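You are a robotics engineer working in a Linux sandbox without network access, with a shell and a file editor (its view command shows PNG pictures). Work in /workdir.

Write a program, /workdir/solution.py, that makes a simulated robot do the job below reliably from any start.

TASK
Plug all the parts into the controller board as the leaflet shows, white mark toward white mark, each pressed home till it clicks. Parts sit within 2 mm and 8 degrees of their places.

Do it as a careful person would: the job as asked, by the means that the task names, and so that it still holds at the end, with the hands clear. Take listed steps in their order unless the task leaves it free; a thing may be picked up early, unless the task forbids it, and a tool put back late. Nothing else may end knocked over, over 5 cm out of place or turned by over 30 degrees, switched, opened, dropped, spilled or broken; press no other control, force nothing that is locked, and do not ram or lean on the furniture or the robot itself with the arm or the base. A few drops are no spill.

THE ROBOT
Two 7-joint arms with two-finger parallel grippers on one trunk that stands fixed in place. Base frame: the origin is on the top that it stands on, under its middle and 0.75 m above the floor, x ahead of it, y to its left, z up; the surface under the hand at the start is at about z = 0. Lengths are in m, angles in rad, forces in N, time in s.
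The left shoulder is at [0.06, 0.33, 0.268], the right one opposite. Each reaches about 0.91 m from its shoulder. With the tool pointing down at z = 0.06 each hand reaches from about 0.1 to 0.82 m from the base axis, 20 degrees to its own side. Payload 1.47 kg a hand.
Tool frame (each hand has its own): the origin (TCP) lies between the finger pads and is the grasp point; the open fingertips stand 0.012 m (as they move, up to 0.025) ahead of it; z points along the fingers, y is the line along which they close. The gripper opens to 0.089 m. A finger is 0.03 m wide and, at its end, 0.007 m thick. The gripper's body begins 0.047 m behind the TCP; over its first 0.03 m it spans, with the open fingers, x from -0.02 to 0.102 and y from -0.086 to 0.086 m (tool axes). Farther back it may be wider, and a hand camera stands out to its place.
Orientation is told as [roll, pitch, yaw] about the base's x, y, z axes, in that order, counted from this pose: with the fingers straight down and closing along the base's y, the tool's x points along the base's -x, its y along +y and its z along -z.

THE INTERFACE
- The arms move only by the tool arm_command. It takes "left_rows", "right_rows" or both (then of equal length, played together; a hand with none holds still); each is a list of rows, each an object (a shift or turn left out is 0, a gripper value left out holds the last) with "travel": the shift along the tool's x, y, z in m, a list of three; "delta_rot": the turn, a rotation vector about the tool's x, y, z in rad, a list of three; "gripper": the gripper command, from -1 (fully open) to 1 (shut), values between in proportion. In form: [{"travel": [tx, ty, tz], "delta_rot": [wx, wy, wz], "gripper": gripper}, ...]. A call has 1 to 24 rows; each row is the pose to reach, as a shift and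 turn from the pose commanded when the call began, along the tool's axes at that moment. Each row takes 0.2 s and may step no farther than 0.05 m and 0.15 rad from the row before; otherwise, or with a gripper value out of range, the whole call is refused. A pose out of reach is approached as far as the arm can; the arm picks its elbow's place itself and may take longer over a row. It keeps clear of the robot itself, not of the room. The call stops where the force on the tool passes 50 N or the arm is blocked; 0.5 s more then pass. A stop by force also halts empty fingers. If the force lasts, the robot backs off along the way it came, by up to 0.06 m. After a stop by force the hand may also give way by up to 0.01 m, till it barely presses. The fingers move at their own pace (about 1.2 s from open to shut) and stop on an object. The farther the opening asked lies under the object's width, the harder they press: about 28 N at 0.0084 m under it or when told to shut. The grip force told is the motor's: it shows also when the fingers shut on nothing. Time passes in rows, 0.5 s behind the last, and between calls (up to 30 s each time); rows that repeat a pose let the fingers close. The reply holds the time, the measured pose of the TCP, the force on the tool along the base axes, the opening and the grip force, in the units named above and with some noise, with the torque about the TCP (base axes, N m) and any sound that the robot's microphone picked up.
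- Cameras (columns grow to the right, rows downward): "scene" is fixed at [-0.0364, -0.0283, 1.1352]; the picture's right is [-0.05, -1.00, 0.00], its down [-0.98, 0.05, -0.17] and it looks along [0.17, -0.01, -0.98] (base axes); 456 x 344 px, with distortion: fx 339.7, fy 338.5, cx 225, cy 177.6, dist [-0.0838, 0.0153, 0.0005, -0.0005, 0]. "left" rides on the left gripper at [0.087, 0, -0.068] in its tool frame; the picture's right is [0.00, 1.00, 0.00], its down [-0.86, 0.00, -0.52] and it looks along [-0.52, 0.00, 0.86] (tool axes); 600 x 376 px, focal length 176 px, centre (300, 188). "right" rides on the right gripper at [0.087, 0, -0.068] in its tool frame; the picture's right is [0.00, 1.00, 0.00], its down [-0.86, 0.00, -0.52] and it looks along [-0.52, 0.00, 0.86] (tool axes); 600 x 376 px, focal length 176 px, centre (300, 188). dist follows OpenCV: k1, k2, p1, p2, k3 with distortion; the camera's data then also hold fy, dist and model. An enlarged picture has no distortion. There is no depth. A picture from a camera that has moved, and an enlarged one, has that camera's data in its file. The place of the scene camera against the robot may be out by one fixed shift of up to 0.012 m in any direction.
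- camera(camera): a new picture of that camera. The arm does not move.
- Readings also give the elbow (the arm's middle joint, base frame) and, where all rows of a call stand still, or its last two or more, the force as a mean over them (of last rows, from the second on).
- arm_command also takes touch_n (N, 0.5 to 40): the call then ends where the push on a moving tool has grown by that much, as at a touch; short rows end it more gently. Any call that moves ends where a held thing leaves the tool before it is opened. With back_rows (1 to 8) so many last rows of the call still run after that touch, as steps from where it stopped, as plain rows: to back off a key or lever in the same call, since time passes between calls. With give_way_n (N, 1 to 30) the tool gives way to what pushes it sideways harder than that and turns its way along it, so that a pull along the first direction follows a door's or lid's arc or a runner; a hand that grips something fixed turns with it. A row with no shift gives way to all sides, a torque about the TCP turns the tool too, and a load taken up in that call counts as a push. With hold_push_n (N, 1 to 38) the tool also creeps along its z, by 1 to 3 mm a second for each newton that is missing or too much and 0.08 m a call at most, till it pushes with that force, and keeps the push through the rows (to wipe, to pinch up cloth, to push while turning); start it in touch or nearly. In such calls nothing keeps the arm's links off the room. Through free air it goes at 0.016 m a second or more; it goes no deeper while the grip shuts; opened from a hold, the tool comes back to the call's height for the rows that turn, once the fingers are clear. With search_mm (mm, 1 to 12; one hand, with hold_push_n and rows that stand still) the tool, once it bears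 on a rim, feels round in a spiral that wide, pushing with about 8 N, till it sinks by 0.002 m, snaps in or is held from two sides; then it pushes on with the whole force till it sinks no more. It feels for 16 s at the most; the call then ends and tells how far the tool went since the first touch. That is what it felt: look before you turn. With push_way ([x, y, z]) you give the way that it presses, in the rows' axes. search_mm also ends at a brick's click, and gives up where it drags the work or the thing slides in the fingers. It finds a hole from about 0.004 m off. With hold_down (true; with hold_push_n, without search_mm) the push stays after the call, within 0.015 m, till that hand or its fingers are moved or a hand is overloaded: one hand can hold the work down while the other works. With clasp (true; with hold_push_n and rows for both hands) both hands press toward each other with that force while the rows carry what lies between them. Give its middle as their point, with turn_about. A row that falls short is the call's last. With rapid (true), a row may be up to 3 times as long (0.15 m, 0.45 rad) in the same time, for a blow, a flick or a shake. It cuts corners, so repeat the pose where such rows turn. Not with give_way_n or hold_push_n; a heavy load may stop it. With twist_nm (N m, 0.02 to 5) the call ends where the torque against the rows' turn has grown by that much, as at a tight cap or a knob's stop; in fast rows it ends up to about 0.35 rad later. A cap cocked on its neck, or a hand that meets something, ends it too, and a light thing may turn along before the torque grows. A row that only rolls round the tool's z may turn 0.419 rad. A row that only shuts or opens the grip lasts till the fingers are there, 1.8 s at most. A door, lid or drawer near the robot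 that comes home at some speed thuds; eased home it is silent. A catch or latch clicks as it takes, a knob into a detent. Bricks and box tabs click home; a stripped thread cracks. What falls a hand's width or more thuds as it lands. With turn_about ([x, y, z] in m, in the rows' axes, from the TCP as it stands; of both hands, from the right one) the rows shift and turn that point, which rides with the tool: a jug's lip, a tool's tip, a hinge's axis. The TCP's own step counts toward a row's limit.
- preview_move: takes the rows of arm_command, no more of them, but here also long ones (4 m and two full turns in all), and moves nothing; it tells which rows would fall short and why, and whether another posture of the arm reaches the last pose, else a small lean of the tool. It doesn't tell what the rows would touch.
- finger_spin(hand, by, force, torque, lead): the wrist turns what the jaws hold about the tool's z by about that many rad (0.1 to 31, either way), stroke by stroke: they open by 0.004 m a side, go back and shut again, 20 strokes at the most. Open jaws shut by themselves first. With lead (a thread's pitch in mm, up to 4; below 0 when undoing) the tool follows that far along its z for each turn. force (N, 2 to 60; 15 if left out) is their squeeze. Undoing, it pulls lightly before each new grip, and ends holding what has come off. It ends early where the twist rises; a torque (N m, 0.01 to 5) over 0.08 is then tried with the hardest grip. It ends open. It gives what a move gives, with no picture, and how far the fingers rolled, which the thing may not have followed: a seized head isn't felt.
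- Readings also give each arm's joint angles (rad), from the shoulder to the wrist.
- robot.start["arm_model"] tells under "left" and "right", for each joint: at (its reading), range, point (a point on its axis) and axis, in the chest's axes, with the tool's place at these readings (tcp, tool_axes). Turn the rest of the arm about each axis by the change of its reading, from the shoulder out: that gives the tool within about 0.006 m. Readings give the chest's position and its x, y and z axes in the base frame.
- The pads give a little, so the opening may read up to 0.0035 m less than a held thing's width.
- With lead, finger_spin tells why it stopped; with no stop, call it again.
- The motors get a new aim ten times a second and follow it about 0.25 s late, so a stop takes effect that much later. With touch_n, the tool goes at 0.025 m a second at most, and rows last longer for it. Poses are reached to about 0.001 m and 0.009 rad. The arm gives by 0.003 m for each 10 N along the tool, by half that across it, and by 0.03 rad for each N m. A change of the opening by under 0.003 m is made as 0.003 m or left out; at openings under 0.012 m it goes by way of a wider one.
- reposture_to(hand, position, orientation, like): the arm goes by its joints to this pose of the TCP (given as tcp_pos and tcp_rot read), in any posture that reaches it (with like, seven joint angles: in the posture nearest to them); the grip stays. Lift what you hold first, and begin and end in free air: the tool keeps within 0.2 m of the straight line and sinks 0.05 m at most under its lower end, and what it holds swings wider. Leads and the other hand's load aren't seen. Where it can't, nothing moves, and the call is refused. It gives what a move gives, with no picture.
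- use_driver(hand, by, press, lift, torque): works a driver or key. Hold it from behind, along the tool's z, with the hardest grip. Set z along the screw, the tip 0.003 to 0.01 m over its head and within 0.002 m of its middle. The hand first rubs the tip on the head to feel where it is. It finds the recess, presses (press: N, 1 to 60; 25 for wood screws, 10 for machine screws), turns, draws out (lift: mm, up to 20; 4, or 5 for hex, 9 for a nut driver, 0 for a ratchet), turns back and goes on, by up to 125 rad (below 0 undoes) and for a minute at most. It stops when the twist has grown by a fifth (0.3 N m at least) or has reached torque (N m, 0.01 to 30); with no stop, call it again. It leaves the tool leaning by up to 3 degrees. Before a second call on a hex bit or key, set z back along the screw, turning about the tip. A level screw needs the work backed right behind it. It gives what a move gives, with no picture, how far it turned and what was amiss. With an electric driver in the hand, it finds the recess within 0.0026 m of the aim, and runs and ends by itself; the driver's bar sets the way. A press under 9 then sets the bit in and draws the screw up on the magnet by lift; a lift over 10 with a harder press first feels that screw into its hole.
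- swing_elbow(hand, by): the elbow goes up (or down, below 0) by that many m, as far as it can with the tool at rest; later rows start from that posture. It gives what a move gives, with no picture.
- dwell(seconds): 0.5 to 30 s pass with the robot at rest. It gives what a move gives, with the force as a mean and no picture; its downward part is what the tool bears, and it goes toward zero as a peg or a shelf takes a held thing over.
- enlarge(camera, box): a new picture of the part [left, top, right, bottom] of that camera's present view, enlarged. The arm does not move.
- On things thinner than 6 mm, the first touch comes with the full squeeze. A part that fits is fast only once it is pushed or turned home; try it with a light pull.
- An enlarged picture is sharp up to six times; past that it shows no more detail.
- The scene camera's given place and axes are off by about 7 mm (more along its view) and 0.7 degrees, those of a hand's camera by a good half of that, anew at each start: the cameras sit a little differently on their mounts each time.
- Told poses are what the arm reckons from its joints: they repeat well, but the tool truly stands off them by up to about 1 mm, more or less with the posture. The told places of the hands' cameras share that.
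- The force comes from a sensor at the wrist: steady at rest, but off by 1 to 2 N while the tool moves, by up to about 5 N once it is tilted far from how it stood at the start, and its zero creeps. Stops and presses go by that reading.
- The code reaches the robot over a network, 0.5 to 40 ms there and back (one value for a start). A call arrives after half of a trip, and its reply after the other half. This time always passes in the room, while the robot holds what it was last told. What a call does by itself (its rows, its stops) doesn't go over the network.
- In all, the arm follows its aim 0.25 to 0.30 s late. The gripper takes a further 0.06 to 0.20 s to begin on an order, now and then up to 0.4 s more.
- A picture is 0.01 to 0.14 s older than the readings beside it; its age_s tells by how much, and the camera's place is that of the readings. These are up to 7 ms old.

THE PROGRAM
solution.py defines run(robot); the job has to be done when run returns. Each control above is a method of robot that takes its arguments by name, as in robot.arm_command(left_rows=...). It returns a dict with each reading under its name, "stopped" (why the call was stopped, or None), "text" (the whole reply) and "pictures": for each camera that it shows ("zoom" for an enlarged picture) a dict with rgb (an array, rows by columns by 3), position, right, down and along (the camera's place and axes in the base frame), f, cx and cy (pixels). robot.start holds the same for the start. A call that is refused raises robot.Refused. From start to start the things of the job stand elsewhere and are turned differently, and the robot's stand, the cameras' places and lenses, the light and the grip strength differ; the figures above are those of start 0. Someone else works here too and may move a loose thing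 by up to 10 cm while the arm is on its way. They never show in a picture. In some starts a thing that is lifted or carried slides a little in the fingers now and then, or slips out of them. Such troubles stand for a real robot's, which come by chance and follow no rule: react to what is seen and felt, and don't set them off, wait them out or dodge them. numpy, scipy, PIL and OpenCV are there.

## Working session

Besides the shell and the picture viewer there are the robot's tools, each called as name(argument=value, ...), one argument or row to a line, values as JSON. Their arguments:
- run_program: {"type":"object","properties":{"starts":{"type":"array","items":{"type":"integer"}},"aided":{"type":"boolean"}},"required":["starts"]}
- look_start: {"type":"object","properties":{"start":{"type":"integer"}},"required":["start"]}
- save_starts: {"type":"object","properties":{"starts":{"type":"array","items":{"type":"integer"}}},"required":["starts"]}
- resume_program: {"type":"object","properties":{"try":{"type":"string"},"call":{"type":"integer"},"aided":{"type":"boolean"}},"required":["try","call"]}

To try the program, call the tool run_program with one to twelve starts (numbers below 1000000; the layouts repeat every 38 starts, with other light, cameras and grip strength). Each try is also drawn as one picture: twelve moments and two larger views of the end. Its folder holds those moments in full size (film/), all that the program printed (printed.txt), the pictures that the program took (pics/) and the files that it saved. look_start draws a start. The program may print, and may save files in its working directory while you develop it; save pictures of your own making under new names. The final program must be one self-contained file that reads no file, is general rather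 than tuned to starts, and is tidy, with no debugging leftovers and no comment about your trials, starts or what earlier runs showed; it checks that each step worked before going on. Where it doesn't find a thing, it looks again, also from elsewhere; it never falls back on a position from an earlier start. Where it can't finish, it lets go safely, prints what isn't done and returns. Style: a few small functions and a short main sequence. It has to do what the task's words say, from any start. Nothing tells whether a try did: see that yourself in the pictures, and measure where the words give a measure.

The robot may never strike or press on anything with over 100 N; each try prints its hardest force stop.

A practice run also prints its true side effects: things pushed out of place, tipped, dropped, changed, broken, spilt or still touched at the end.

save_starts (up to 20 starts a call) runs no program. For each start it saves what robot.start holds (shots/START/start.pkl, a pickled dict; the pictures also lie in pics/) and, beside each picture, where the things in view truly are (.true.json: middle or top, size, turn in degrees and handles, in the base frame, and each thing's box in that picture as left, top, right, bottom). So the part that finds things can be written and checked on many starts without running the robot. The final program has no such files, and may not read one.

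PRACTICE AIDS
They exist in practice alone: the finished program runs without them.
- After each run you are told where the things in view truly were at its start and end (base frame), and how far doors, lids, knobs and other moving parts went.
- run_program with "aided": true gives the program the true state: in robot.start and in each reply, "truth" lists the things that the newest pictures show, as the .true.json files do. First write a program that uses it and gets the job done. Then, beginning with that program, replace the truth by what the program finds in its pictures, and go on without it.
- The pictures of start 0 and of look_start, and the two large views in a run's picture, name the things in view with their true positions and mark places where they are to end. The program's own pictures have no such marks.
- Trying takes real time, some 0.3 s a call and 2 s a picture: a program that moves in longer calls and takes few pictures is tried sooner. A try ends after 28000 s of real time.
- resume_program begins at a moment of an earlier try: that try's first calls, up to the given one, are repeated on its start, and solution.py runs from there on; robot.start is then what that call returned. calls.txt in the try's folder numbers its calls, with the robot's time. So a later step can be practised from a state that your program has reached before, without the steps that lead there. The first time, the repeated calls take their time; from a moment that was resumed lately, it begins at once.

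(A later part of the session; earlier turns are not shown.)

```bash
cd /workdir && cat src/f_plan.py
```

```text
# ---------------------------------------------------------------- room for the arms

OPEN, PLAY, HOVER = 0.089, 0.005, 0.08
# One finger, from the middle of its tip's inner edge, and the rest of the hand, in the tool's axes (mm).
FINGER = MM * np.vstack([shell((-15, 0, -38), (15, 7, 0), 5), shell((-8, 7, -38), (8, 13, -10), 7),
                         shell((-18, 0, -72), (18, 42, -38), 11)])
BODY = MM * np.vstack([shell(low, high, 16) for low, high in (
    ((-32, -54, -80), (32, 54, -43)), ((-62, -54, -155), (41, 54, -78)), ((32, -18, -105), (102, 18, -57)),
    ((102, -18, -105), (115, 18, -70)), ((-48, -48, -290), (48, 48, -155)))])


def reach(opening):
    """How far the fingertips stand ahead of the TCP."""
    return 0.0252 - 2.6 * (opening - 0.018) ** 2


def fingers(*openings):
    one = np.vstack([FINGER + (0, opening / 2, reach(opening)) for opening in openings])
    return np.vstack([one, one * (1, -1, 1)])


def strain(joints, before):
    """How awkward postures are: twisted, stretched, folded, near the joints' limits or far from the one before."""
    margins, change = np.minimum(joints - JOINT_LOW, JOINT_HIGH - joints), np.abs(joints - before)
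    elbow, wrist = joints[:, 3], joints[:, 5]
    return (joints ** 2 @ (0.1, 0, 0.4, 0, 0.4, 0, 0) + 2 * (np.maximum(0.6 - margins, 0) ** 2).sum(1)
            + 8 * np.maximum(1.2 - elbow, 0) ** 2 + 8 * np.maximum(elbow - 2.7, 0) + 2 * np.maximum(0.3 - wrist, 0) ** 2
            + 1.5 * (wrist * before[5] < 0) + 0.2 * change[:, :6].max(1) + 0.06 * change[:, 6])


def pieces(side, start, end):
    """The postures that part a move by the joints into pieces in which the tool neither strays nor sags much."""
    tcp = forward(side, np.linspace(start, end, 12))[2]
    stray = np.linalg.norm(tcp - np.linspace(tcp[0], tcp[-1], 12), axis=1).max()
    if stray < 0.15 and tcp[:, 2].min() > tcp[[0, -1], 2].min() - 0.03:
        return [end]
    return pieces(side, start, (start + end) / 2) + pieces(side, (start + end) / 2, end)


def tucked(side, joints):
    """The posture that points the same way as this one, with the hand drawn in and up."""
    x, y, _ = forward(side, joints)[1] - SHOULDER[side]
    return np.array([np.arctan2(y, x) * JOINT_SIGN[side][0], -0.2, 0, 1.8, 0, 1.8, joints[6]])


class Room:
    """What a map of heights leaves free for the fingers, the hand and the forearm."""

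    def __init__(self, heights):
        self.near, self.wide = cv2.dilate(heights, disc(2)), cv2.dilate(heights, disc(6))
        self.far, self.low = cv2.dilate(heights, np.ones((101, 101), np.uint8)), np.minimum(self.wide, 0.06)

    @staticmethod
    def above(heights, points):
        return (points[..., 2] - heights[cells(points)]).min(-1)

    def gaps(self, tool, *openings):
        """How far the hand could still sink: if it is placed well, and if it is some mm off to a side."""
        tips, body = apply(tool, fingers(*openings)), self.above(self.wide, apply(tool, BODY))
        return min(self.above(self.near, tips), body), min(self.above(self.wide, tips), body - 0.005)

    def forearm_gap(self, side, joints):
        """The room that the forearm has to spare from what is under it and from the other arm's shoulder."""
        elbow, wrist, _, _ = forward(side, joints)
        forearm = np.linspace(elbow, wrist, 10, axis=-2)
        from_other = np.linalg.norm((forearm - SHOULDER[side] * (1, -1, 1))[..., :2], axis=-1).min(-1)
        return np.minimum(self.above(self.far, forearm) - 0.06, from_other - 0.22)

    def postures(self, side, tool):
        joints = inverse(side, tool)
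        return joints[self.forearm_gap(side, joints) > 0]

    def passable(self, side, start, end, points, tight):
        """Whether the arm, with these points of the tool, goes by its joints from one posture to another in free air.

        Within a hand's width of the tight postures it need only be getting clear, of low things and of tall ones.
        """
        path, count = np.vstack([tight, np.linspace(start, end, 30)]), len(tight)
        _, _, tcp, axes = forward(side, path)
        hand = tcp[:, None] + points @ axes.transpose(0, 2, 1)
        spare = np.array([self.above(self.low, hand) - 0.025, self.above(self.wide, hand) - 0.025, self.forearm_gap(side, path)])
        nearness = ramp(np.linalg.norm(tcp[:, None] - tcp[:count], axis=2), 0.12, 0)
        return (spare > (nearness * (spare[:, None, :count] - 2 * MM)).min(2, initial=0))[:, count + 1:-1].all()


# ---------------------------------------------------------------- planning

# A grip holds the part at a pose in the tool's frame; the jaws come to it with an opening and shut to a width.
# A step carries the part so to a goal: its seat, or a free spot.
Grip = namedtuple('Grip', 'cost arm joints hold opening width')
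Step = namedtuple('Step', 'cost grip goal seats')


def squeeze(skin, give):
    """Where the pads meet a part that gives so far, from its points between the fingertips: (extent, middle, width)."""
    aside, ahead = np.abs(skin[:, 0]) - 0.015, skin[:, 2]
    may, surely = skin[(aside < 1.5 * MM) & (ahead < 1.5 * MM), 1], skin[(aside < -MM) & (ahead < -MM)]
    touched = [surely[np.abs(surely[:, 1] - end) < give] for end in (may.min(initial=1), may.max(initial=-1))]
    if min(map(len, touched)) == 0:
        return 0, None, None
    extent = min(np.ptp(points, axis=0).sum() for points in touched)
    return extent, np.mean([points.mean(0) for points in touched], axis=0), np.ptp(may)


def squared(rotation):
    """A part's turn with that of its axes set plumb that is nearest to it."""
    axis = np.argmax(np.abs(rotation[2]))
    top = rotation[:, axis] * np.sign(rotation[2, axis])
    return Rotation.from_rotvec(np.cross(top, UP)).as_matrix() @ rotation


def flips(kind, placed):
    """How often a part has to be tipped over before it can be seated; a fuse is seated straight from its side."""
    return max(int(1.5 - np.clip(placed[2, 2] / 1.4, -0.51, 0.51)) - (kind in FUSES), 0)


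def cheapest(steps):
    return min((step for step in steps if step and step.cost < np.inf), key=lambda step: step.cost, default=None)


class Planner:
    """Finds the next step toward seating a part in a socket."""

    def __init__(self, bench, arms, part, socket, barred):
        self.bench, self.arms, self.part, self.kind, self.socket, self.barred = bench, arms, part, part.kind, socket, barred
        self.heights = bench.heights(without=part)
        self.room, self.known = Room(self.heights), {}

    def effort(self, arm, tool, before):
        """What it costs an arm to come down to a pose, infinite if it can't or has failed there, and the posture."""
        roughly = arm, *np.rint(tool[:3] * (10, 10, 10, 25)).flat
        if roughly not in self.known:
            self.known[roughly] = [self.room.postures(arm.side, raised(tool, lift)) for lift in (0, HOVER)]
        low, high = self.known[roughly]
        if not (len(low) and len(high)) or any(arm is other and close(tool, failed, 0.02, 0.2) for other, failed in self.barred):
            return np.inf, None
        joints = low[np.argmin(strain(low, before))]
        far = max(np.linalg.norm((tool[:3, 3] - SHOULDER[arm.side])[:2]) - 0.5, 0)
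        return (strain(low, before).min() + strain(high, joints).min()) / 2 + 4 * far, joints

    def placings(self, placed, rotation, across, give):
        """Good places for the hand, so turned, round a part: (cost, tool pose, width)."""
        kind, lying = self.kind, abs(placed[2, 2]) < 0.7
        middle, skin = apply(placed, kind.middle), apply(placed, kind.skin)
        span, tilt = np.ptp(skin @ rotation[:, 1]), np.arccos(np.clip(-rotation[2, 2], -1, 1))
        for offset in MM * (np.arange(-18, 19, 3) if lying else np.arange(-12, 13, 6)):
            tool = pose(middle + offset * across - reach(span) * rotation[:, 2], rotation)
            gap, safe_gap = self.room.gaps(tool, span, span + 2 * PLAY)
            over_foot = middle[2] - 0.015 * np.sin(tilt) - skin[:, 2].min()
            for lift in {max(1.5 * MM - gap, height * MM - over_foot) for height in ([2] if lying else [4, 6.5, 9, 11.5, 14])}:
                tips = middle + offset * across + lift * UP
                extent, touch, width = squeeze((skin - tips) @ rotation, give)
                if extent > 0.004:
                    touch = tips + rotation @ touch
                    lever = np.linalg.norm(np.cross(touch - middle, rotation[:, 1]))
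                    cost = 4 * ramp(extent, 0.024, 0) + 80 * lever + 1.5 * ramp(safe_gap + lift, MM, -0.002)
                    yield cost, raised(tool, lift) @ pose((0, (touch - tips) @ rotation[:, 1], 0)), width

    def grips(self, placed, askew=False):
        """The ways to take a part with the hand clear of all else, best first; if askew, also by its corners."""
        axes, found = squared(placed[:3, :3]) if askew else placed[:3, :3], []
        plumb = np.argmax(np.abs(axes[2]))
        down, count = -np.sign(axes[2, plumb]) * axes[:, plumb], 48 if askew else 12 if self.kind.round and plumb == 2 else 4
        tilts = (0, 20, 40) if placed[2, 2] > 0.7 and not askew else (0, 15, 30, 37, 45, 52, 60)
        for spin, tilt in product(np.arange(count) * 2 * np.pi / count, {*tilts, *np.negative(tilts)}):
            closing = Rotation.from_rotvec(down * spin).apply(axes[:, plumb - 1])
            straight = np.c_[np.cross(closing, down), closing, down]
            rotation = straight @ turn(1, np.radians(tilt))
            placings = self.placings(placed, rotation, straight[:, 0], 0.008 if askew else 0.0003)
            for cost, tool, width in sorted(placings, key=lambda entry: entry[0])[:7]:
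                cramped = self.room.gaps(raised(tool, HOVER), OPEN)[1] < 0.015
                for arm in self.arms:
                    effort, joints = self.effort(arm, tool, arm.joints)
                    effort += 0.3 * arm.parked() - 1.5 * arm.hovers(tool) + 2 * cramped + askew * abs(np.sin(2 * spin))
                    found.append(Grip(cost + effort, arm, joints, np.linalg.inv(tool) @ placed,
                                      width + 2 * PLAY if cramped else OPEN, width))
        return sorted((grip for grip in found if grip.cost < np.inf), key=lambda grip: grip.cost)

    def seatings(self, placed):
        """The steps that carry a part straight to its seat."""
        for grip, spin in product(self.grips(placed), range(self.kind.turns)):
            seat = self.socket.seat(self.bench.board) @ pose(rotation=turn(2, 2 * np.pi * spin / self.kind.turns))
            tool = seat @ np.linalg.inv(grip.hold)
            tilt, facing = np.arccos(np.clip(-tool[2, 2], -1, 1)), abs(tool[:3, 1] @ self.bench.board[:3, 1])
            beyond = (apply(tool, CAMERA) - seat[:3, 3]) @ self.bench.board[:3, 0]
            if tilt < (1.1 if self.kind in FUSES else 0.4) and beyond < 0.03:
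                gap, safe_gap = self.room.gaps(tool, grip.width, grip.width + 2 * PLAY)
                if gap > -0.004:
                    cost = 2 * ramp(gap, 0, -0.004) + ramp(safe_gap, 0, -0.01) + 4 * tilt - 0.3 * facing
                    yield Step(grip.cost + cost + self.effort(grip.arm, tool, grip.joints)[0], grip, seat, True)

    def spots(self, placed):
        """Level places with room round them, well apart: (cost, point)."""
        room = MM * cv2.distanceTransform(np.uint8(self.bench.level & (self.heights < TRAY_RIM - MM)), cv2.DIST_L2, 3)
        points = sheet(np.array([0.1, -0.65, 0]), (45, 130), 0.01).reshape(-1, 3)
        points = points[room[cells(points)] > np.linalg.norm(self.kind.size[:2]) / 2 + 0.015]
        points[:, 2] = self.heights[cells(points)]
        ends = placed[:3, 3], self.socket.seat(self.bench.board)[:3, 3]
        inland = MM * cv2.distanceTransform(np.uint8(self.bench.level), cv2.DIST_L2, 3)
        costs = (3.6 * ramp(room[cells(points)], 0.06, 0) + 3 * ramp(inland[cells(points)], 0.13, 0)
                 + sum(np.linalg.norm(points - end, axis=1) for end in ends))
        kept = []
        for index in np.argsort(costs):
            if all(np.linalg.norm(points[index] - other) > 0.05 for _, other in kept):
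                kept.append((costs[index], points[index]))
        return kept[:24]

    def set_downs(self, placed, tip_over, askew=False):
        """The steps that carry a part to a free spot, as it rests or tipped a quarter turn toward upright."""
        ways = {}
        for grip in self.grips(placed, askew):
            held = np.linalg.inv(grip.hold)
            for quarter in (1, -1) if tip_over else (0,):
                rest = squared(placed[:3, :3] @ Rotation.from_rotvec(held[:3, 1] * quarter * np.pi / 2).as_matrix())
                tool = self.kind.resting(rest, 0, 0, 0) @ held
                useful = (not tip_over or rest[2, 2] > placed[2, 2] + 0.5) and not (self.kind in FUSES and abs(rest[2, 2]) > 0.7)
                if useful and apply(tool, np.vstack([fingers(grip.width), BODY]))[:, 2].min() > 1.5 * MM:
                    tilt = np.arccos(np.clip(-tool[2, 2], -1, 1))
                    ways.setdefault((grip.arm, held[:3, :3].round(2).tobytes()), (grip.cost + tilt * (1 if tip_over else 3), grip, rest))
        for (cost, grip, rest), (spot_cost, spot) in product(sorted(ways.values(), key=lambda way: way[0])[:6], self.spots(placed)):
            for yaw in np.arange(12) * np.pi / 6:
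                goal = self.kind.resting(turn(2, yaw) @ rest, *spot)
                tool = goal @ np.linalg.inv(grip.hold)
                gap, safe_gap = self.room.gaps(tool, grip.width + 2 * PLAY)
                if gap > MM:
                    cramped = 2 * ramp(safe_gap, MM, -0.005) + goal[0, 2]
                    yield Step(cost + spot_cost + cramped + self.effort(grip.arm, tool, grip.joints)[0], grip, goal, False)

    def first_step(self, placed, set_downs):
        """The best first step of a way to seat the part with so many set-downs between, at that way's cost; or None."""
        steps = self.set_downs(placed, flips(self.kind, placed) == set_downs) if set_downs else self.seatings(placed)
        tried, best = [], None
        for step in sorted((step for step in steps if step.cost < np.inf), key=lambda step: step.cost):
            if step.seats:
                return step
            if len(tried) == 8 or best and best.cost < step.cost + 3 + 6 * set_downs:
                break
            if not any(close(step.goal, goal, 0.1, 0.7) for goal in tried):
                tried.append(step.goal)
                if after := self.first_step(step.goal, set_downs - 1):
                    best = cheapest([best, step._replace(cost=step.cost + 3.5 + after.cost)])
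        return best

    def plan(self):
        """The next step by the shortest way, by a longer one if that is awkward, or else just out of a tight spot; or None."""
        needed = max(flips(self.kind, self.part.pose), self.bench.uneven(self.part))
        best = self.first_step(self.part.pose, needed)
        if not best or best.cost > 8 + 5 * (needed + (self.kind in FUSES)):
            best = cheapest([best, self.first_step(self.part.pose, needed + 1)])
        return best or cheapest(self.set_downs(self.part.pose, False, askew=True))
```

```bash
cd /workdir && cat src/g_arm.py src/h_job.py
```

```text
# ---------------------------------------------------------------- moving an arm

# Where a part is tried on its socket, in steps of a little more than the lead-in's width.
TRIALS = [(0, 0), (-1, 0), (0, -1), (1, 0), (0, 1), (-1, -1), (1, -1), (1, 1), (-1, 1), (0, 0)]


class Trouble(Exception):
    """A step did not go as planned."""


class Lost(Trouble):
    """Something is not where it was last seen, so the table has to be mapped anew."""


class Barred(Trouble):
    """An arm can't get to a pose; the arguments are the arm and that pose."""


class Arm:
    """One arm with its hand and its camera; it keeps the points of what it holds, and whether it has heard a click."""

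    def __init__(self, robot, side):
        self.robot, self.side, self.sign = robot, side, SIDES[side]
        self.mount, self.cast, self.load, self.clicked = np.eye(4), None, [], False
        self.home = viewpoint((0.2, 0.6 * self.sign, 0.47), 0.6 * self.sign, 0.2)
        self.note(robot.start)
        picture = robot.start['pictures'][side]
        self.lens = View(self, picture, picture['rgb'])
        self.eye = np.linalg.inv(self.tool) @ self.lens.told

    def note(self, reply):
        rotation = Rotation.from_euler('xyz', reply[f'{self.side}_tcp_rot']).as_matrix() @ DOWN
        self.tool = pose(reply[f'{self.side}_tcp_pos'], rotation)
        self.joints, self.width = np.array(reply[f'{self.side}_joint angles']), reply[f'{self.side}_grip_width']
        self.clicked |= 'snap' in reply['text']
        if len(self.load) and ('left the tool' in reply['text'] or self.empty()):
            self.load = []
            raise Trouble('a part has slipped out of the fingers')
        return reply['stopped']

    def empty(self):
        return self.width < 0.004

    def parked(self):
        return close(self.tool, self.home, 0.02, 0.2)

    def hovers(self, tool):
        return close(self.tool, raised(tool, HOVER), 0.02, 0.3)

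    def rows(self, target, stride=0.03):
        """The rows of a straight move."""
        change = np.linalg.inv(self.tool) @ target
        shift, spin = change[:3, 3], rotvec(change[:3, :3])
        count = min(int(max(np.linalg.norm(shift) / stride, np.linalg.norm(spin) / 0.1)) + 1, 24)
        return [{'travel': (shift * share).tolist(), 'delta_rot': (spin * share).tolist()}
                for share in np.arange(1, count + 1) / count]

    def command(self, rows, **options):
        return self.note(self.robot.arm_command(**{f'{self.side}_rows': rows}, **options))

    def move(self, target, stride=0.03, **options):
        return self.command(self.rows(target, stride), **options)

    def reaches(self, target):
        return 'fall short' not in self.robot.preview_move(**{f'{self.side}_rows': self.rows(target)})['text']

    def grip(self, opening):
        return self.command([{'gripper': 1 - 2 * min(opening / OPEN, 1)}])

    def spread(self, opening):
        if not len(self.load) and abs(opening - self.width) > 0.004:
            self.grip(opening)

    def rest(self, seconds=0.5):
        return self.note(self.robot.dwell(seconds=seconds))

    def route(self, room, tool, lift, refused):
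        """Postures that lead through free air to so far over a pose, ending in one that suits going down to it."""
        def untried(joints):
            return all(np.abs(joints - other).max() > 0.3 for other in refused)

        def best(target, near, pull=20):
            joints = np.reshape(list(filter(untried, room.postures(self.side, target))), (-1, 7))
            return list(joints[np.argsort(strain(joints, near) + pull * np.abs(joints - near).max(1))[:1]])

        def cost(start, end):
            stops = pieces(self.side, start, end)
            if not (all(map(untried, stops)) and room.passable(self.side, start, end, points, [self.joints, goal])):
                return np.inf
            tcp = forward(self.side, np.linspace(start, end, 8))[2]
            detour = np.linalg.norm(tcp - self.tool[:3, 3], axis=1) + np.linalg.norm(tcp - target[:3, 3], axis=1)
            risk = len(self.load) and 30 * (detour.mean() - np.linalg.norm((target - self.tool)[:3, 3]))
            return (len(stops) + np.abs(end - start).max()) * (1 + risk)

        def level(share, height):
            joints = self.joints + share * (goal - self.joints)
            return best(raised(pose((self.tool + share * (target - self.tool))[:3, 3], forward(self.side, joints)[3]), height), joints)

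        points, target = np.vstack([BODY, fingers(self.width), *self.load]), raised(tool, lift)
        while (len(refused) < 8 and room.above(room.near, apply(target, points)) > 0
               and (goals := [joints for low in best(tool, self.joints, 0) for joints in best(target, low)])):
            goal = goals[0]
            over = [joints for near, low in ((self.joints, self.tool), (goal, target))
                    for height in (0.06, 0.15) for joints in best(raised(low, height), near)]
            between = [joints for share in (0.25, 0.5, 0.75) for joints in level(share, 0.03) if len(self.load)]
            drawn_in = [joints + share * (tucked(self.side, joints) - joints)
                        for joints in np.linspace(self.joints, goal, 3) for share in (0.15, 0.4, 1)]
            nodes = [self.joints, *over, *between, *drawn_in, goal]
            costs = [[cost(start, end) if i < j else 0 for j, end in enumerate(nodes)] for i, start in enumerate(nodes)]
            _, before = dijkstra(costs, directed=False, indices=0, return_predecessors=True)
            path = [len(nodes) - 1]
            while path[0] > 0:
                path.insert(0, before[path[0]])
            if path[0] == 0:
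                return [joints for i, j in pairwise(path) for joints in pieces(self.side, nodes[i], nodes[j])]
            refused.append(goal)
        raise Barred(self, tool)

    def travel(self, room, tool, lift=0, opening=OPEN):
        """Go by the joints to a pose, or to so far over it; an empty hand has an opening there."""
        self.spread(min(opening, self.width))
        refused = []
        while True:
            stops = self.route(room, tool, lift, refused)
            try:
                for joints in stops:
                    self.reposture(joints, raised(tool, lift) if joints is stops[-1] else None)
                return self.spread(opening)
            except self.robot.Refused:
                refused.append(joints)

    def reposture(self, joints, tool=None, halvings=3):
        """Go to a posture, by halves if the robot refuses to make the move in one."""
        tool = pose(*forward(self.side, joints)[2:]) if tool is None else tool
        angles = Rotation.from_matrix(tool[:3, :3] @ DOWN).as_euler('xyz')
        try:
            reply = self.robot.reposture_to(hand=self.side, position=tool[:3, 3].tolist(), orientation=angles.tolist(), like=joints.tolist())
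        except self.robot.Refused:
            if not (halvings and len(self.load)):
                raise
            self.reposture((self.joints + joints) / 2, None, halvings - 1)
            return self.reposture(joints, tool, halvings - 1)
        if self.note(reply):
            raise Lost(reply['stopped'])

    def enlarged(self, left, top, zoom):
        height, width = np.floor_divide(self.lens.rgb.shape[:2], zoom)
        box = [int(edge) for edge in (left, top, left + width, top + height)]
        return self.robot.enlarge(camera=self.side, box=box)['pictures']['zoom']

    def look(self, point, zoom):
        """An enlarged view round a point."""
        self.rest()
        self.lens.told, size = self.tool @ self.eye, np.array(self.lens.rgb.shape[1::-1])
        picture = self.enlarged(*np.clip(self.lens.project(point) - size / zoom / 2, 0, size - size // zoom), zoom)
        return View(self, picture, picture['rgb'])

    def scan(self, zoom, rows):
        """A sharp wide view, put together from rows of enlarged pictures that are brought to one exposure."""
        def evened(tile, row, column):
            gain = whole[row * height:(row + 1) * height, column * width:(column + 1) * width].mean((0, 1)) / tile.mean((0, 1))
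            return np.uint8(np.minimum(tile * gain, 255))

        self.rest(0.7)
        whole = self.robot.camera(camera=self.side)['pictures'][self.side]['rgb']
        height, width = np.floor_divide(whole.shape[:2], zoom)
        tiles = [[self.enlarged(column * width, row * height, zoom) for column in range(zoom)] for row in range(rows)]
        return View(self, tiles[0][0], np.vstack([np.hstack([evened(tile['rgb'], i, j) for j, tile in enumerate(row)])
                                                  for i, row in enumerate(tiles)]))

    def height_over(self, tool):
        return (self.tool - tool)[2, 3]

    def push(self, force):
        """Push straight down with a force, giving way to the sides."""
        self.command([{}] * 10, hold_push_n=force, push_way=(-self.tool[2, :3]).tolist(), give_way_n=1)

    def push_home(self, *forces):
        """Push with one force after the other till the click comes, and ease off."""
        for force in forces:
            if not self.clicked:
                self.push(force)
        self.push(3)

    def caught(self):
        """Whether the held part stays where it is when the hand goes a little forward and back."""
        start, ends = self.tool, []
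        for shift in (0.0025, -0.0025):
            self.move(pose((shift, 0, 0)) @ start, 0.001, touch_n=5)
            ends.append(self.tool[0, 3])
        self.move(start)
        return np.ptp(ends) < 0.0025

    def insert(self, tool, depth):
        """Try the held part on and round a socket of this depth till it sinks in, and push it; tell whether it is in."""
        for _ in range(2):
            if self.move(raised(tool, depth + 0.004), touch_n=5):
                break
            self.rest()
        if self.height_over(tool) > depth + 0.008:
            raise Lost('something is in the way')
        sunk = 0.62 * depth
        for aim in (pose((x * 1.6 * MM, y * 1.6 * MM, 0)) @ tool for x, y in TRIALS):
            self.move(pose((*aim[:2, 3], self.tool[2, 3] - MM), tool[:3, :3]), touch_n=5)
            self.move(raised(aim, -0.003), 0.0015, touch_n=4)
            self.push(14)
            if self.clicked or self.height_over(tool) < sunk:
                self.push_home(27)
                if self.clicked or self.caught():
                    return True
            sunk = max(sunk, self.height_over(tool) - 1.8 * MM)
            self.rise(tool[2, 3] + depth + 0.01)
        return False

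    def rise(self, height):
        """Go straight up to a height."""
        self.move(raised(self.tool, max(height - self.tool[2, 3], 0)))

    def let_go(self):
        """Open the fingers a little and rise clear."""
        self.load = []
        self.grip(self.width + 2 * PLAY)
        self.rise(self.tool[2, 3] + HOVER)


# ---------------------------------------------------------------- the job

class Job:
    """Both arms, what they know of the table, and the sockets that are done."""

    def __init__(self, robot):
        self.arms = [Arm(robot, side) for side in SIDES]
        self.seated, self.barred, self.denied, self.places, self.bench, self.stale = [], [], [], [], None, True
        self.lookouts, self.mishaps = cycle([(0.31, 0.4), (0.25, 0.3), (0.35, 0.5)]), 0

    def bring(self, arm, tool, lift=0, opening=OPEN):
        """Get the other arm out of the way and this one to a pose, or to so far over it."""
        room = Room(self.bench.heights() if self.bench else np.zeros(CELLS, np.float32))
        for other in self.arms:
            if other is not arm and not other.parked():
                other.travel(room, other.home)
        if arm:
            arm.travel(room, tool, lift, opening)

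    def view_board(self, arm, ahead, middle):
        """A wide view from so far ahead over the board, which is thought to lie at that y, and its pose in that view."""
        for x, y in ((ahead, 0.1), (0.28, -0.1), (0.25, 0.25), (0.22, 0)):
            self.bring(arm, viewpoint((x, middle + y * arm.sign, 0.45), 0, 0.33))
            view = arm.scan(4, 3)
            if (board := find_board(view, find_marks(view, 0.2))) is not None:
                return view, raised(board, BOARD_TOP - board[2, 3])
        raise Lost('the board is not in sight')

    def calibrate(self, arm, overview, board):
        """Learn how the arm's camera sits and tints; give the board's pose as it then shows."""
        views = [overview]
        for x, y, yaw, pitch in ((-0.12, 0, 0, 0), (-0.08, -0.07, 1.57, 0.1), (-0.08, 0.07, -1.57, 0.1)):
            self.bring(arm, viewpoint(apply(board, (x, y * arm.sign, 0.19)), yaw * arm.sign, pitch))
            views.append(arm.scan(2, 2))
        if (board := calibrate(arm, views, board)) is None:
            raise Lost("the board's marks are not clear")
        arm.cast = white_balance(overview, board)
        return board

    def survey(self):
        """Map the table and find the loose parts, each time from other places."""
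        views, board = [], self.bench.board if self.bench else np.eye(4)
        ahead, aside = next(self.lookouts)
        for arm in self.arms:
            view, board = self.view_board(arm, ahead, board[1, 3])
            if arm.cast is None:
                board = self.calibrate(arm, view, board)
            self.bring(arm, viewpoint((ahead, board[1, 3] + aside * arm.sign, 0.45), 0, 0.33))
            views += [view, arm.scan(4, 3)]
        self.bench, self.barred, self.stale = Bench(*map_ground(views, board), board, self.seated), [], False
        self.bench.seek(views)
        self.suspect(board[:3, 3])

    def suspect(self, point):
        """Note the places where missing parts are to be sought: round a point first, then all over the table."""
        places = grid([0.08, 0.32, 0.56], self.bench.board[1, 3] + np.array([-0.38, 0, 0.38]), [0.02]).reshape(-1, 3)
        self.places = [np.r_[point[:2], 0.02], *sorted(places, key=lambda place: np.linalg.norm(place - point))]

    def search(self, point):
        """Look for the missing parts round a point, from three sides."""
        arm, views = self.arms[int(point[1] < 0)], []
        for back, aside in ((0.13, -0.13), (0.02, 0), (0.13, 0.13)):
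            x = np.clip(point[0] - back, 0.2, 0.45)
            with suppress(Barred):
                self.bring(arm, viewpoint((x, point[1] + aside, 0.38), 0, 0.35 - np.arctan2(point[0] - x, 0.36)))
                views.append(arm.look(point, 3))
                self.follow_board(sight_board(views[-1], self.bench.board, point))
        if len(views) > 1:
            self.bench.seek(views)

    def follow_board(self, board):
        """Take the board to be where it was just seen; if it has moved far, the rest of the map is stale."""
        if board is not None:
            self.stale |= not close(self.bench.board, board, 0.01, 0.1)
            self.bench.place(board)

    def examine(self, arm, part):
        """Look closely at a part from where the arm is, and from other sides in doubt or after mishaps."""
        sides = iter(np.arctan2(-arm.tool[0, 1], arm.tool[1, 1]) + np.pi * np.array([1, 0.5, -0.5, 0.25, -0.25]))
        while self.bench.inspect(part, arm.look(part.middle(), 3)):
            for yaw in sides if self.bench.doubtful(part) or len(part.patches) < min(self.mishaps, 3) else []:
                with suppress(Barred):
                    self.bring(arm, viewpoint(part.middle() + turn(2, yaw) @ (-0.13, 0, 0.18), yaw, 0))
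                    break
            else:
                return
        self.bench.loose.remove(part)
        self.stale |= not any(map(part.near, self.denied))
        self.denied.append(part)
        raise Trouble(f'the {part.kind.name} is not where it seemed to be')

    def take(self, part, grip, exactly):
        """Come down round a part and close on it, if need be exactly as planned; give the grip as it has turned out."""
        arm, tool = grip.arm, part.pose @ np.linalg.inv(grip.hold)
        part.patches = []
        if not arm.reaches(tool):
            raise Barred(arm, tool)
        arm.command([row | {'gripper': 1 - 2 * (grip.width + 2 * PLAY) / OPEN} for row in arm.rows(raised(tool, HOVER))])
        arm.move(tool, touch_n=7)
        if down := arm.height_over(tool) < 0.004:
            arm.grip(0)
        if not down or arm.empty() or exactly and abs(arm.width - grip.width) > 0.003:
            arm.let_go()
            self.barred += [(arm, tool)] * (self.mishaps > 0)
            raise Trouble(f'the {part.kind.name} was not gripped')
        self.bench.loose.remove(part)
        hold = pose((np.linalg.inv(arm.tool) @ tool)[:3, 3] * (1, 0, 1)) @ grip.hold
        arm.load = apply(hold, part.kind.corners)
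        return grip._replace(hold=hold)

    def set_down(self, kind, grip, goal):
        """Carry the held part to a place and let go of it there."""
        arm, tool = grip.arm, goal @ np.linalg.inv(grip.hold)
        self.bring(arm, tool, HOVER)
        if not arm.reaches(tool):
            raise Barred(arm, tool)
        arm.move(raised(tool, -MM), touch_n=5)
        arm.let_go()
        self.bench.loose.append(Part(kind, goal))

    def sight(self, arm, point):
        """The board's pose as the arm's camera shows it near a point; if the marks are hidden, from nearer the robot."""
        for step_back in (0, 0.06, 0.06):
            if step_back:
                with suppress(Barred):
                    self.bring(arm, pose((-step_back, 0, step_back / 2)) @ arm.tool)
            seen = sight_board(arm.look(point, 2), self.bench.board, point)
            if seen is not None or (seen := sight_board(arm.scan(3, 3), self.bench.board, point)) is not None:
                return seen
        raise Lost('the board is not where it was')

    def plug_in(self, socket, grip, seat):
        """Carry the held part to its socket and push it home."""
        arm, board = grip.arm, self.bench.board
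        self.bring(arm, seat @ np.linalg.inv(grip.hold), HOVER)
        self.follow_board(self.sight(arm, seat[:3, 3]))
        seat = self.bench.board @ np.linalg.inv(board) @ seat
        tool = seat @ np.linalg.inv(grip.hold)
        if not close(self.bench.board, board, 0.01, 0.1):
            return self.plug_in(socket, grip, seat)
        if not arm.hovers(tool):
            self.bring(arm, tool, HOVER)
        if not arm.reaches(tool):
            raise Barred(arm, tool)
        if not arm.insert(tool, socket.kind.rim - socket.kind.foot):
            self.barred.append((arm, tool))
            raise Trouble(f'the {socket.kind.name} did not go in')
        off_seat = pose((arm.tool - tool)[:3, 3] * (1, 1, 0))
        arm.let_go()
        if not arm.clicked:
            self.press(arm, socket.kind, off_seat @ seat)

    def press(self, arm, kind, seat):
        """Press a part that sits in its socket harder than the grip can, with the shut fingertips."""
        top = raised(seat, kind.size[2] + reach(0))
        tool = min((top @ pose(rotation=turn(2, yaw) @ DOWN) for yaw in np.arange(4) * np.pi / 2),
                   key=lambda tool: strain(inverse(arm.side, tool), arm.joints).min(initial=np.inf))
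        self.bring(arm, tool, 0.04, opening=0)
        arm.move(raised(tool, 0.01), touch_n=5)
        if arm.move(raised(tool, -0.003), 0.0015, touch_n=4) and arm.height_over(tool) < 0.006:
            arm.push_home(20, 30, 38, 38)
        arm.rise(tool[2, 3] + HOVER)
        if not arm.clicked:
            raise Trouble(f'the {kind.name} did not click')

    def put_back(self, part, grip):
        """After a failed step, return a part that is still held, or else lower it where it is; get the hand clear."""
        arm = grip.arm
        with suppress(Trouble):
            arm.rise(0.13)
            if len(arm.load):
                return self.set_down(part.kind, grip, part.pose)
        self.suspect(arm.tool[:3, 3])
        with suppress(Trouble):
            if len(arm.load):
                arm.move(raised(arm.tool, 0.02 - arm.tool[2, 3]), touch_n=5)
                arm.let_go()
        arm.rise(0.13)

    def choose(self, socket):
        """A part for a socket, first one that has fallen on the board, and the next step with it."""
        def rank(part):
            return self.bench.fixed[cells(part.middle())] < BOARD_TOP - MM, flips(part.kind, part.pose), not part.patches

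        for part in sorted((part for part in self.bench.loose if part.kind is socket.kind), key=rank):
            if step := Planner(self.bench, self.arms, part, socket, self.barred).plan():
                return part, step
        raise Lost(f'no {socket.kind.name} is in sight and in reach')

    def advance(self, socket):
        """Do the next thing toward filling a socket: look at a part, set it down better, or plug it in."""
        part, step = self.choose(socket)
        arm, tool = step.grip.arm, part.pose @ np.linalg.inv(step.grip.hold)
        if not (part.patches and arm.hovers(tool)):
            self.bring(arm, tool, HOVER, step.grip.opening)
            return self.examine(arm, part)
        grip = self.take(part, step.grip, step.seats)
        try:
            arm.move(raised(tool, HOVER))
            self.plug_in(socket, grip, step.goal) if step.seats else self.set_down(part.kind, grip, step.goal)
        except Trouble:
            self.put_back(part, grip)
            raise

    def fill(self, socket):
        """Work on a socket till its part has clicked, looking over the table again whenever something is amiss."""
        surveys = self.mishaps = 0
        for _ in range(80):
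            try:
                if self.stale:
                    surveys += 1
                    self.survey()
                elif self.places and self.bench.missing():
                    self.search(self.places.pop(0))
                else:
                    self.advance(socket)
            except Barred as trouble:
                self.barred.append(trouble.args)
            except Trouble as trouble:
                print(trouble)
                self.mishaps += 1
                self.stale |= isinstance(trouble, Lost)
            for arm in self.arms:
                if arm.clicked:
                    arm.clicked = False
                    return self.seated.append(socket)
            if self.stale and surveys == 5 or self.mishaps == 15:
                return


def run(robot):
    job = Job(robot)
    for socket in 2 * SOCKETS:
        if socket not in job.seated:
            job.fill(socket)
    with suppress(Trouble):
        job.bring(None, None)
    if left_over := [socket.kind.name for socket in SOCKETS if socket not in job.seated]:
        print('Not plugged in:', ', '.join(left_over))
```

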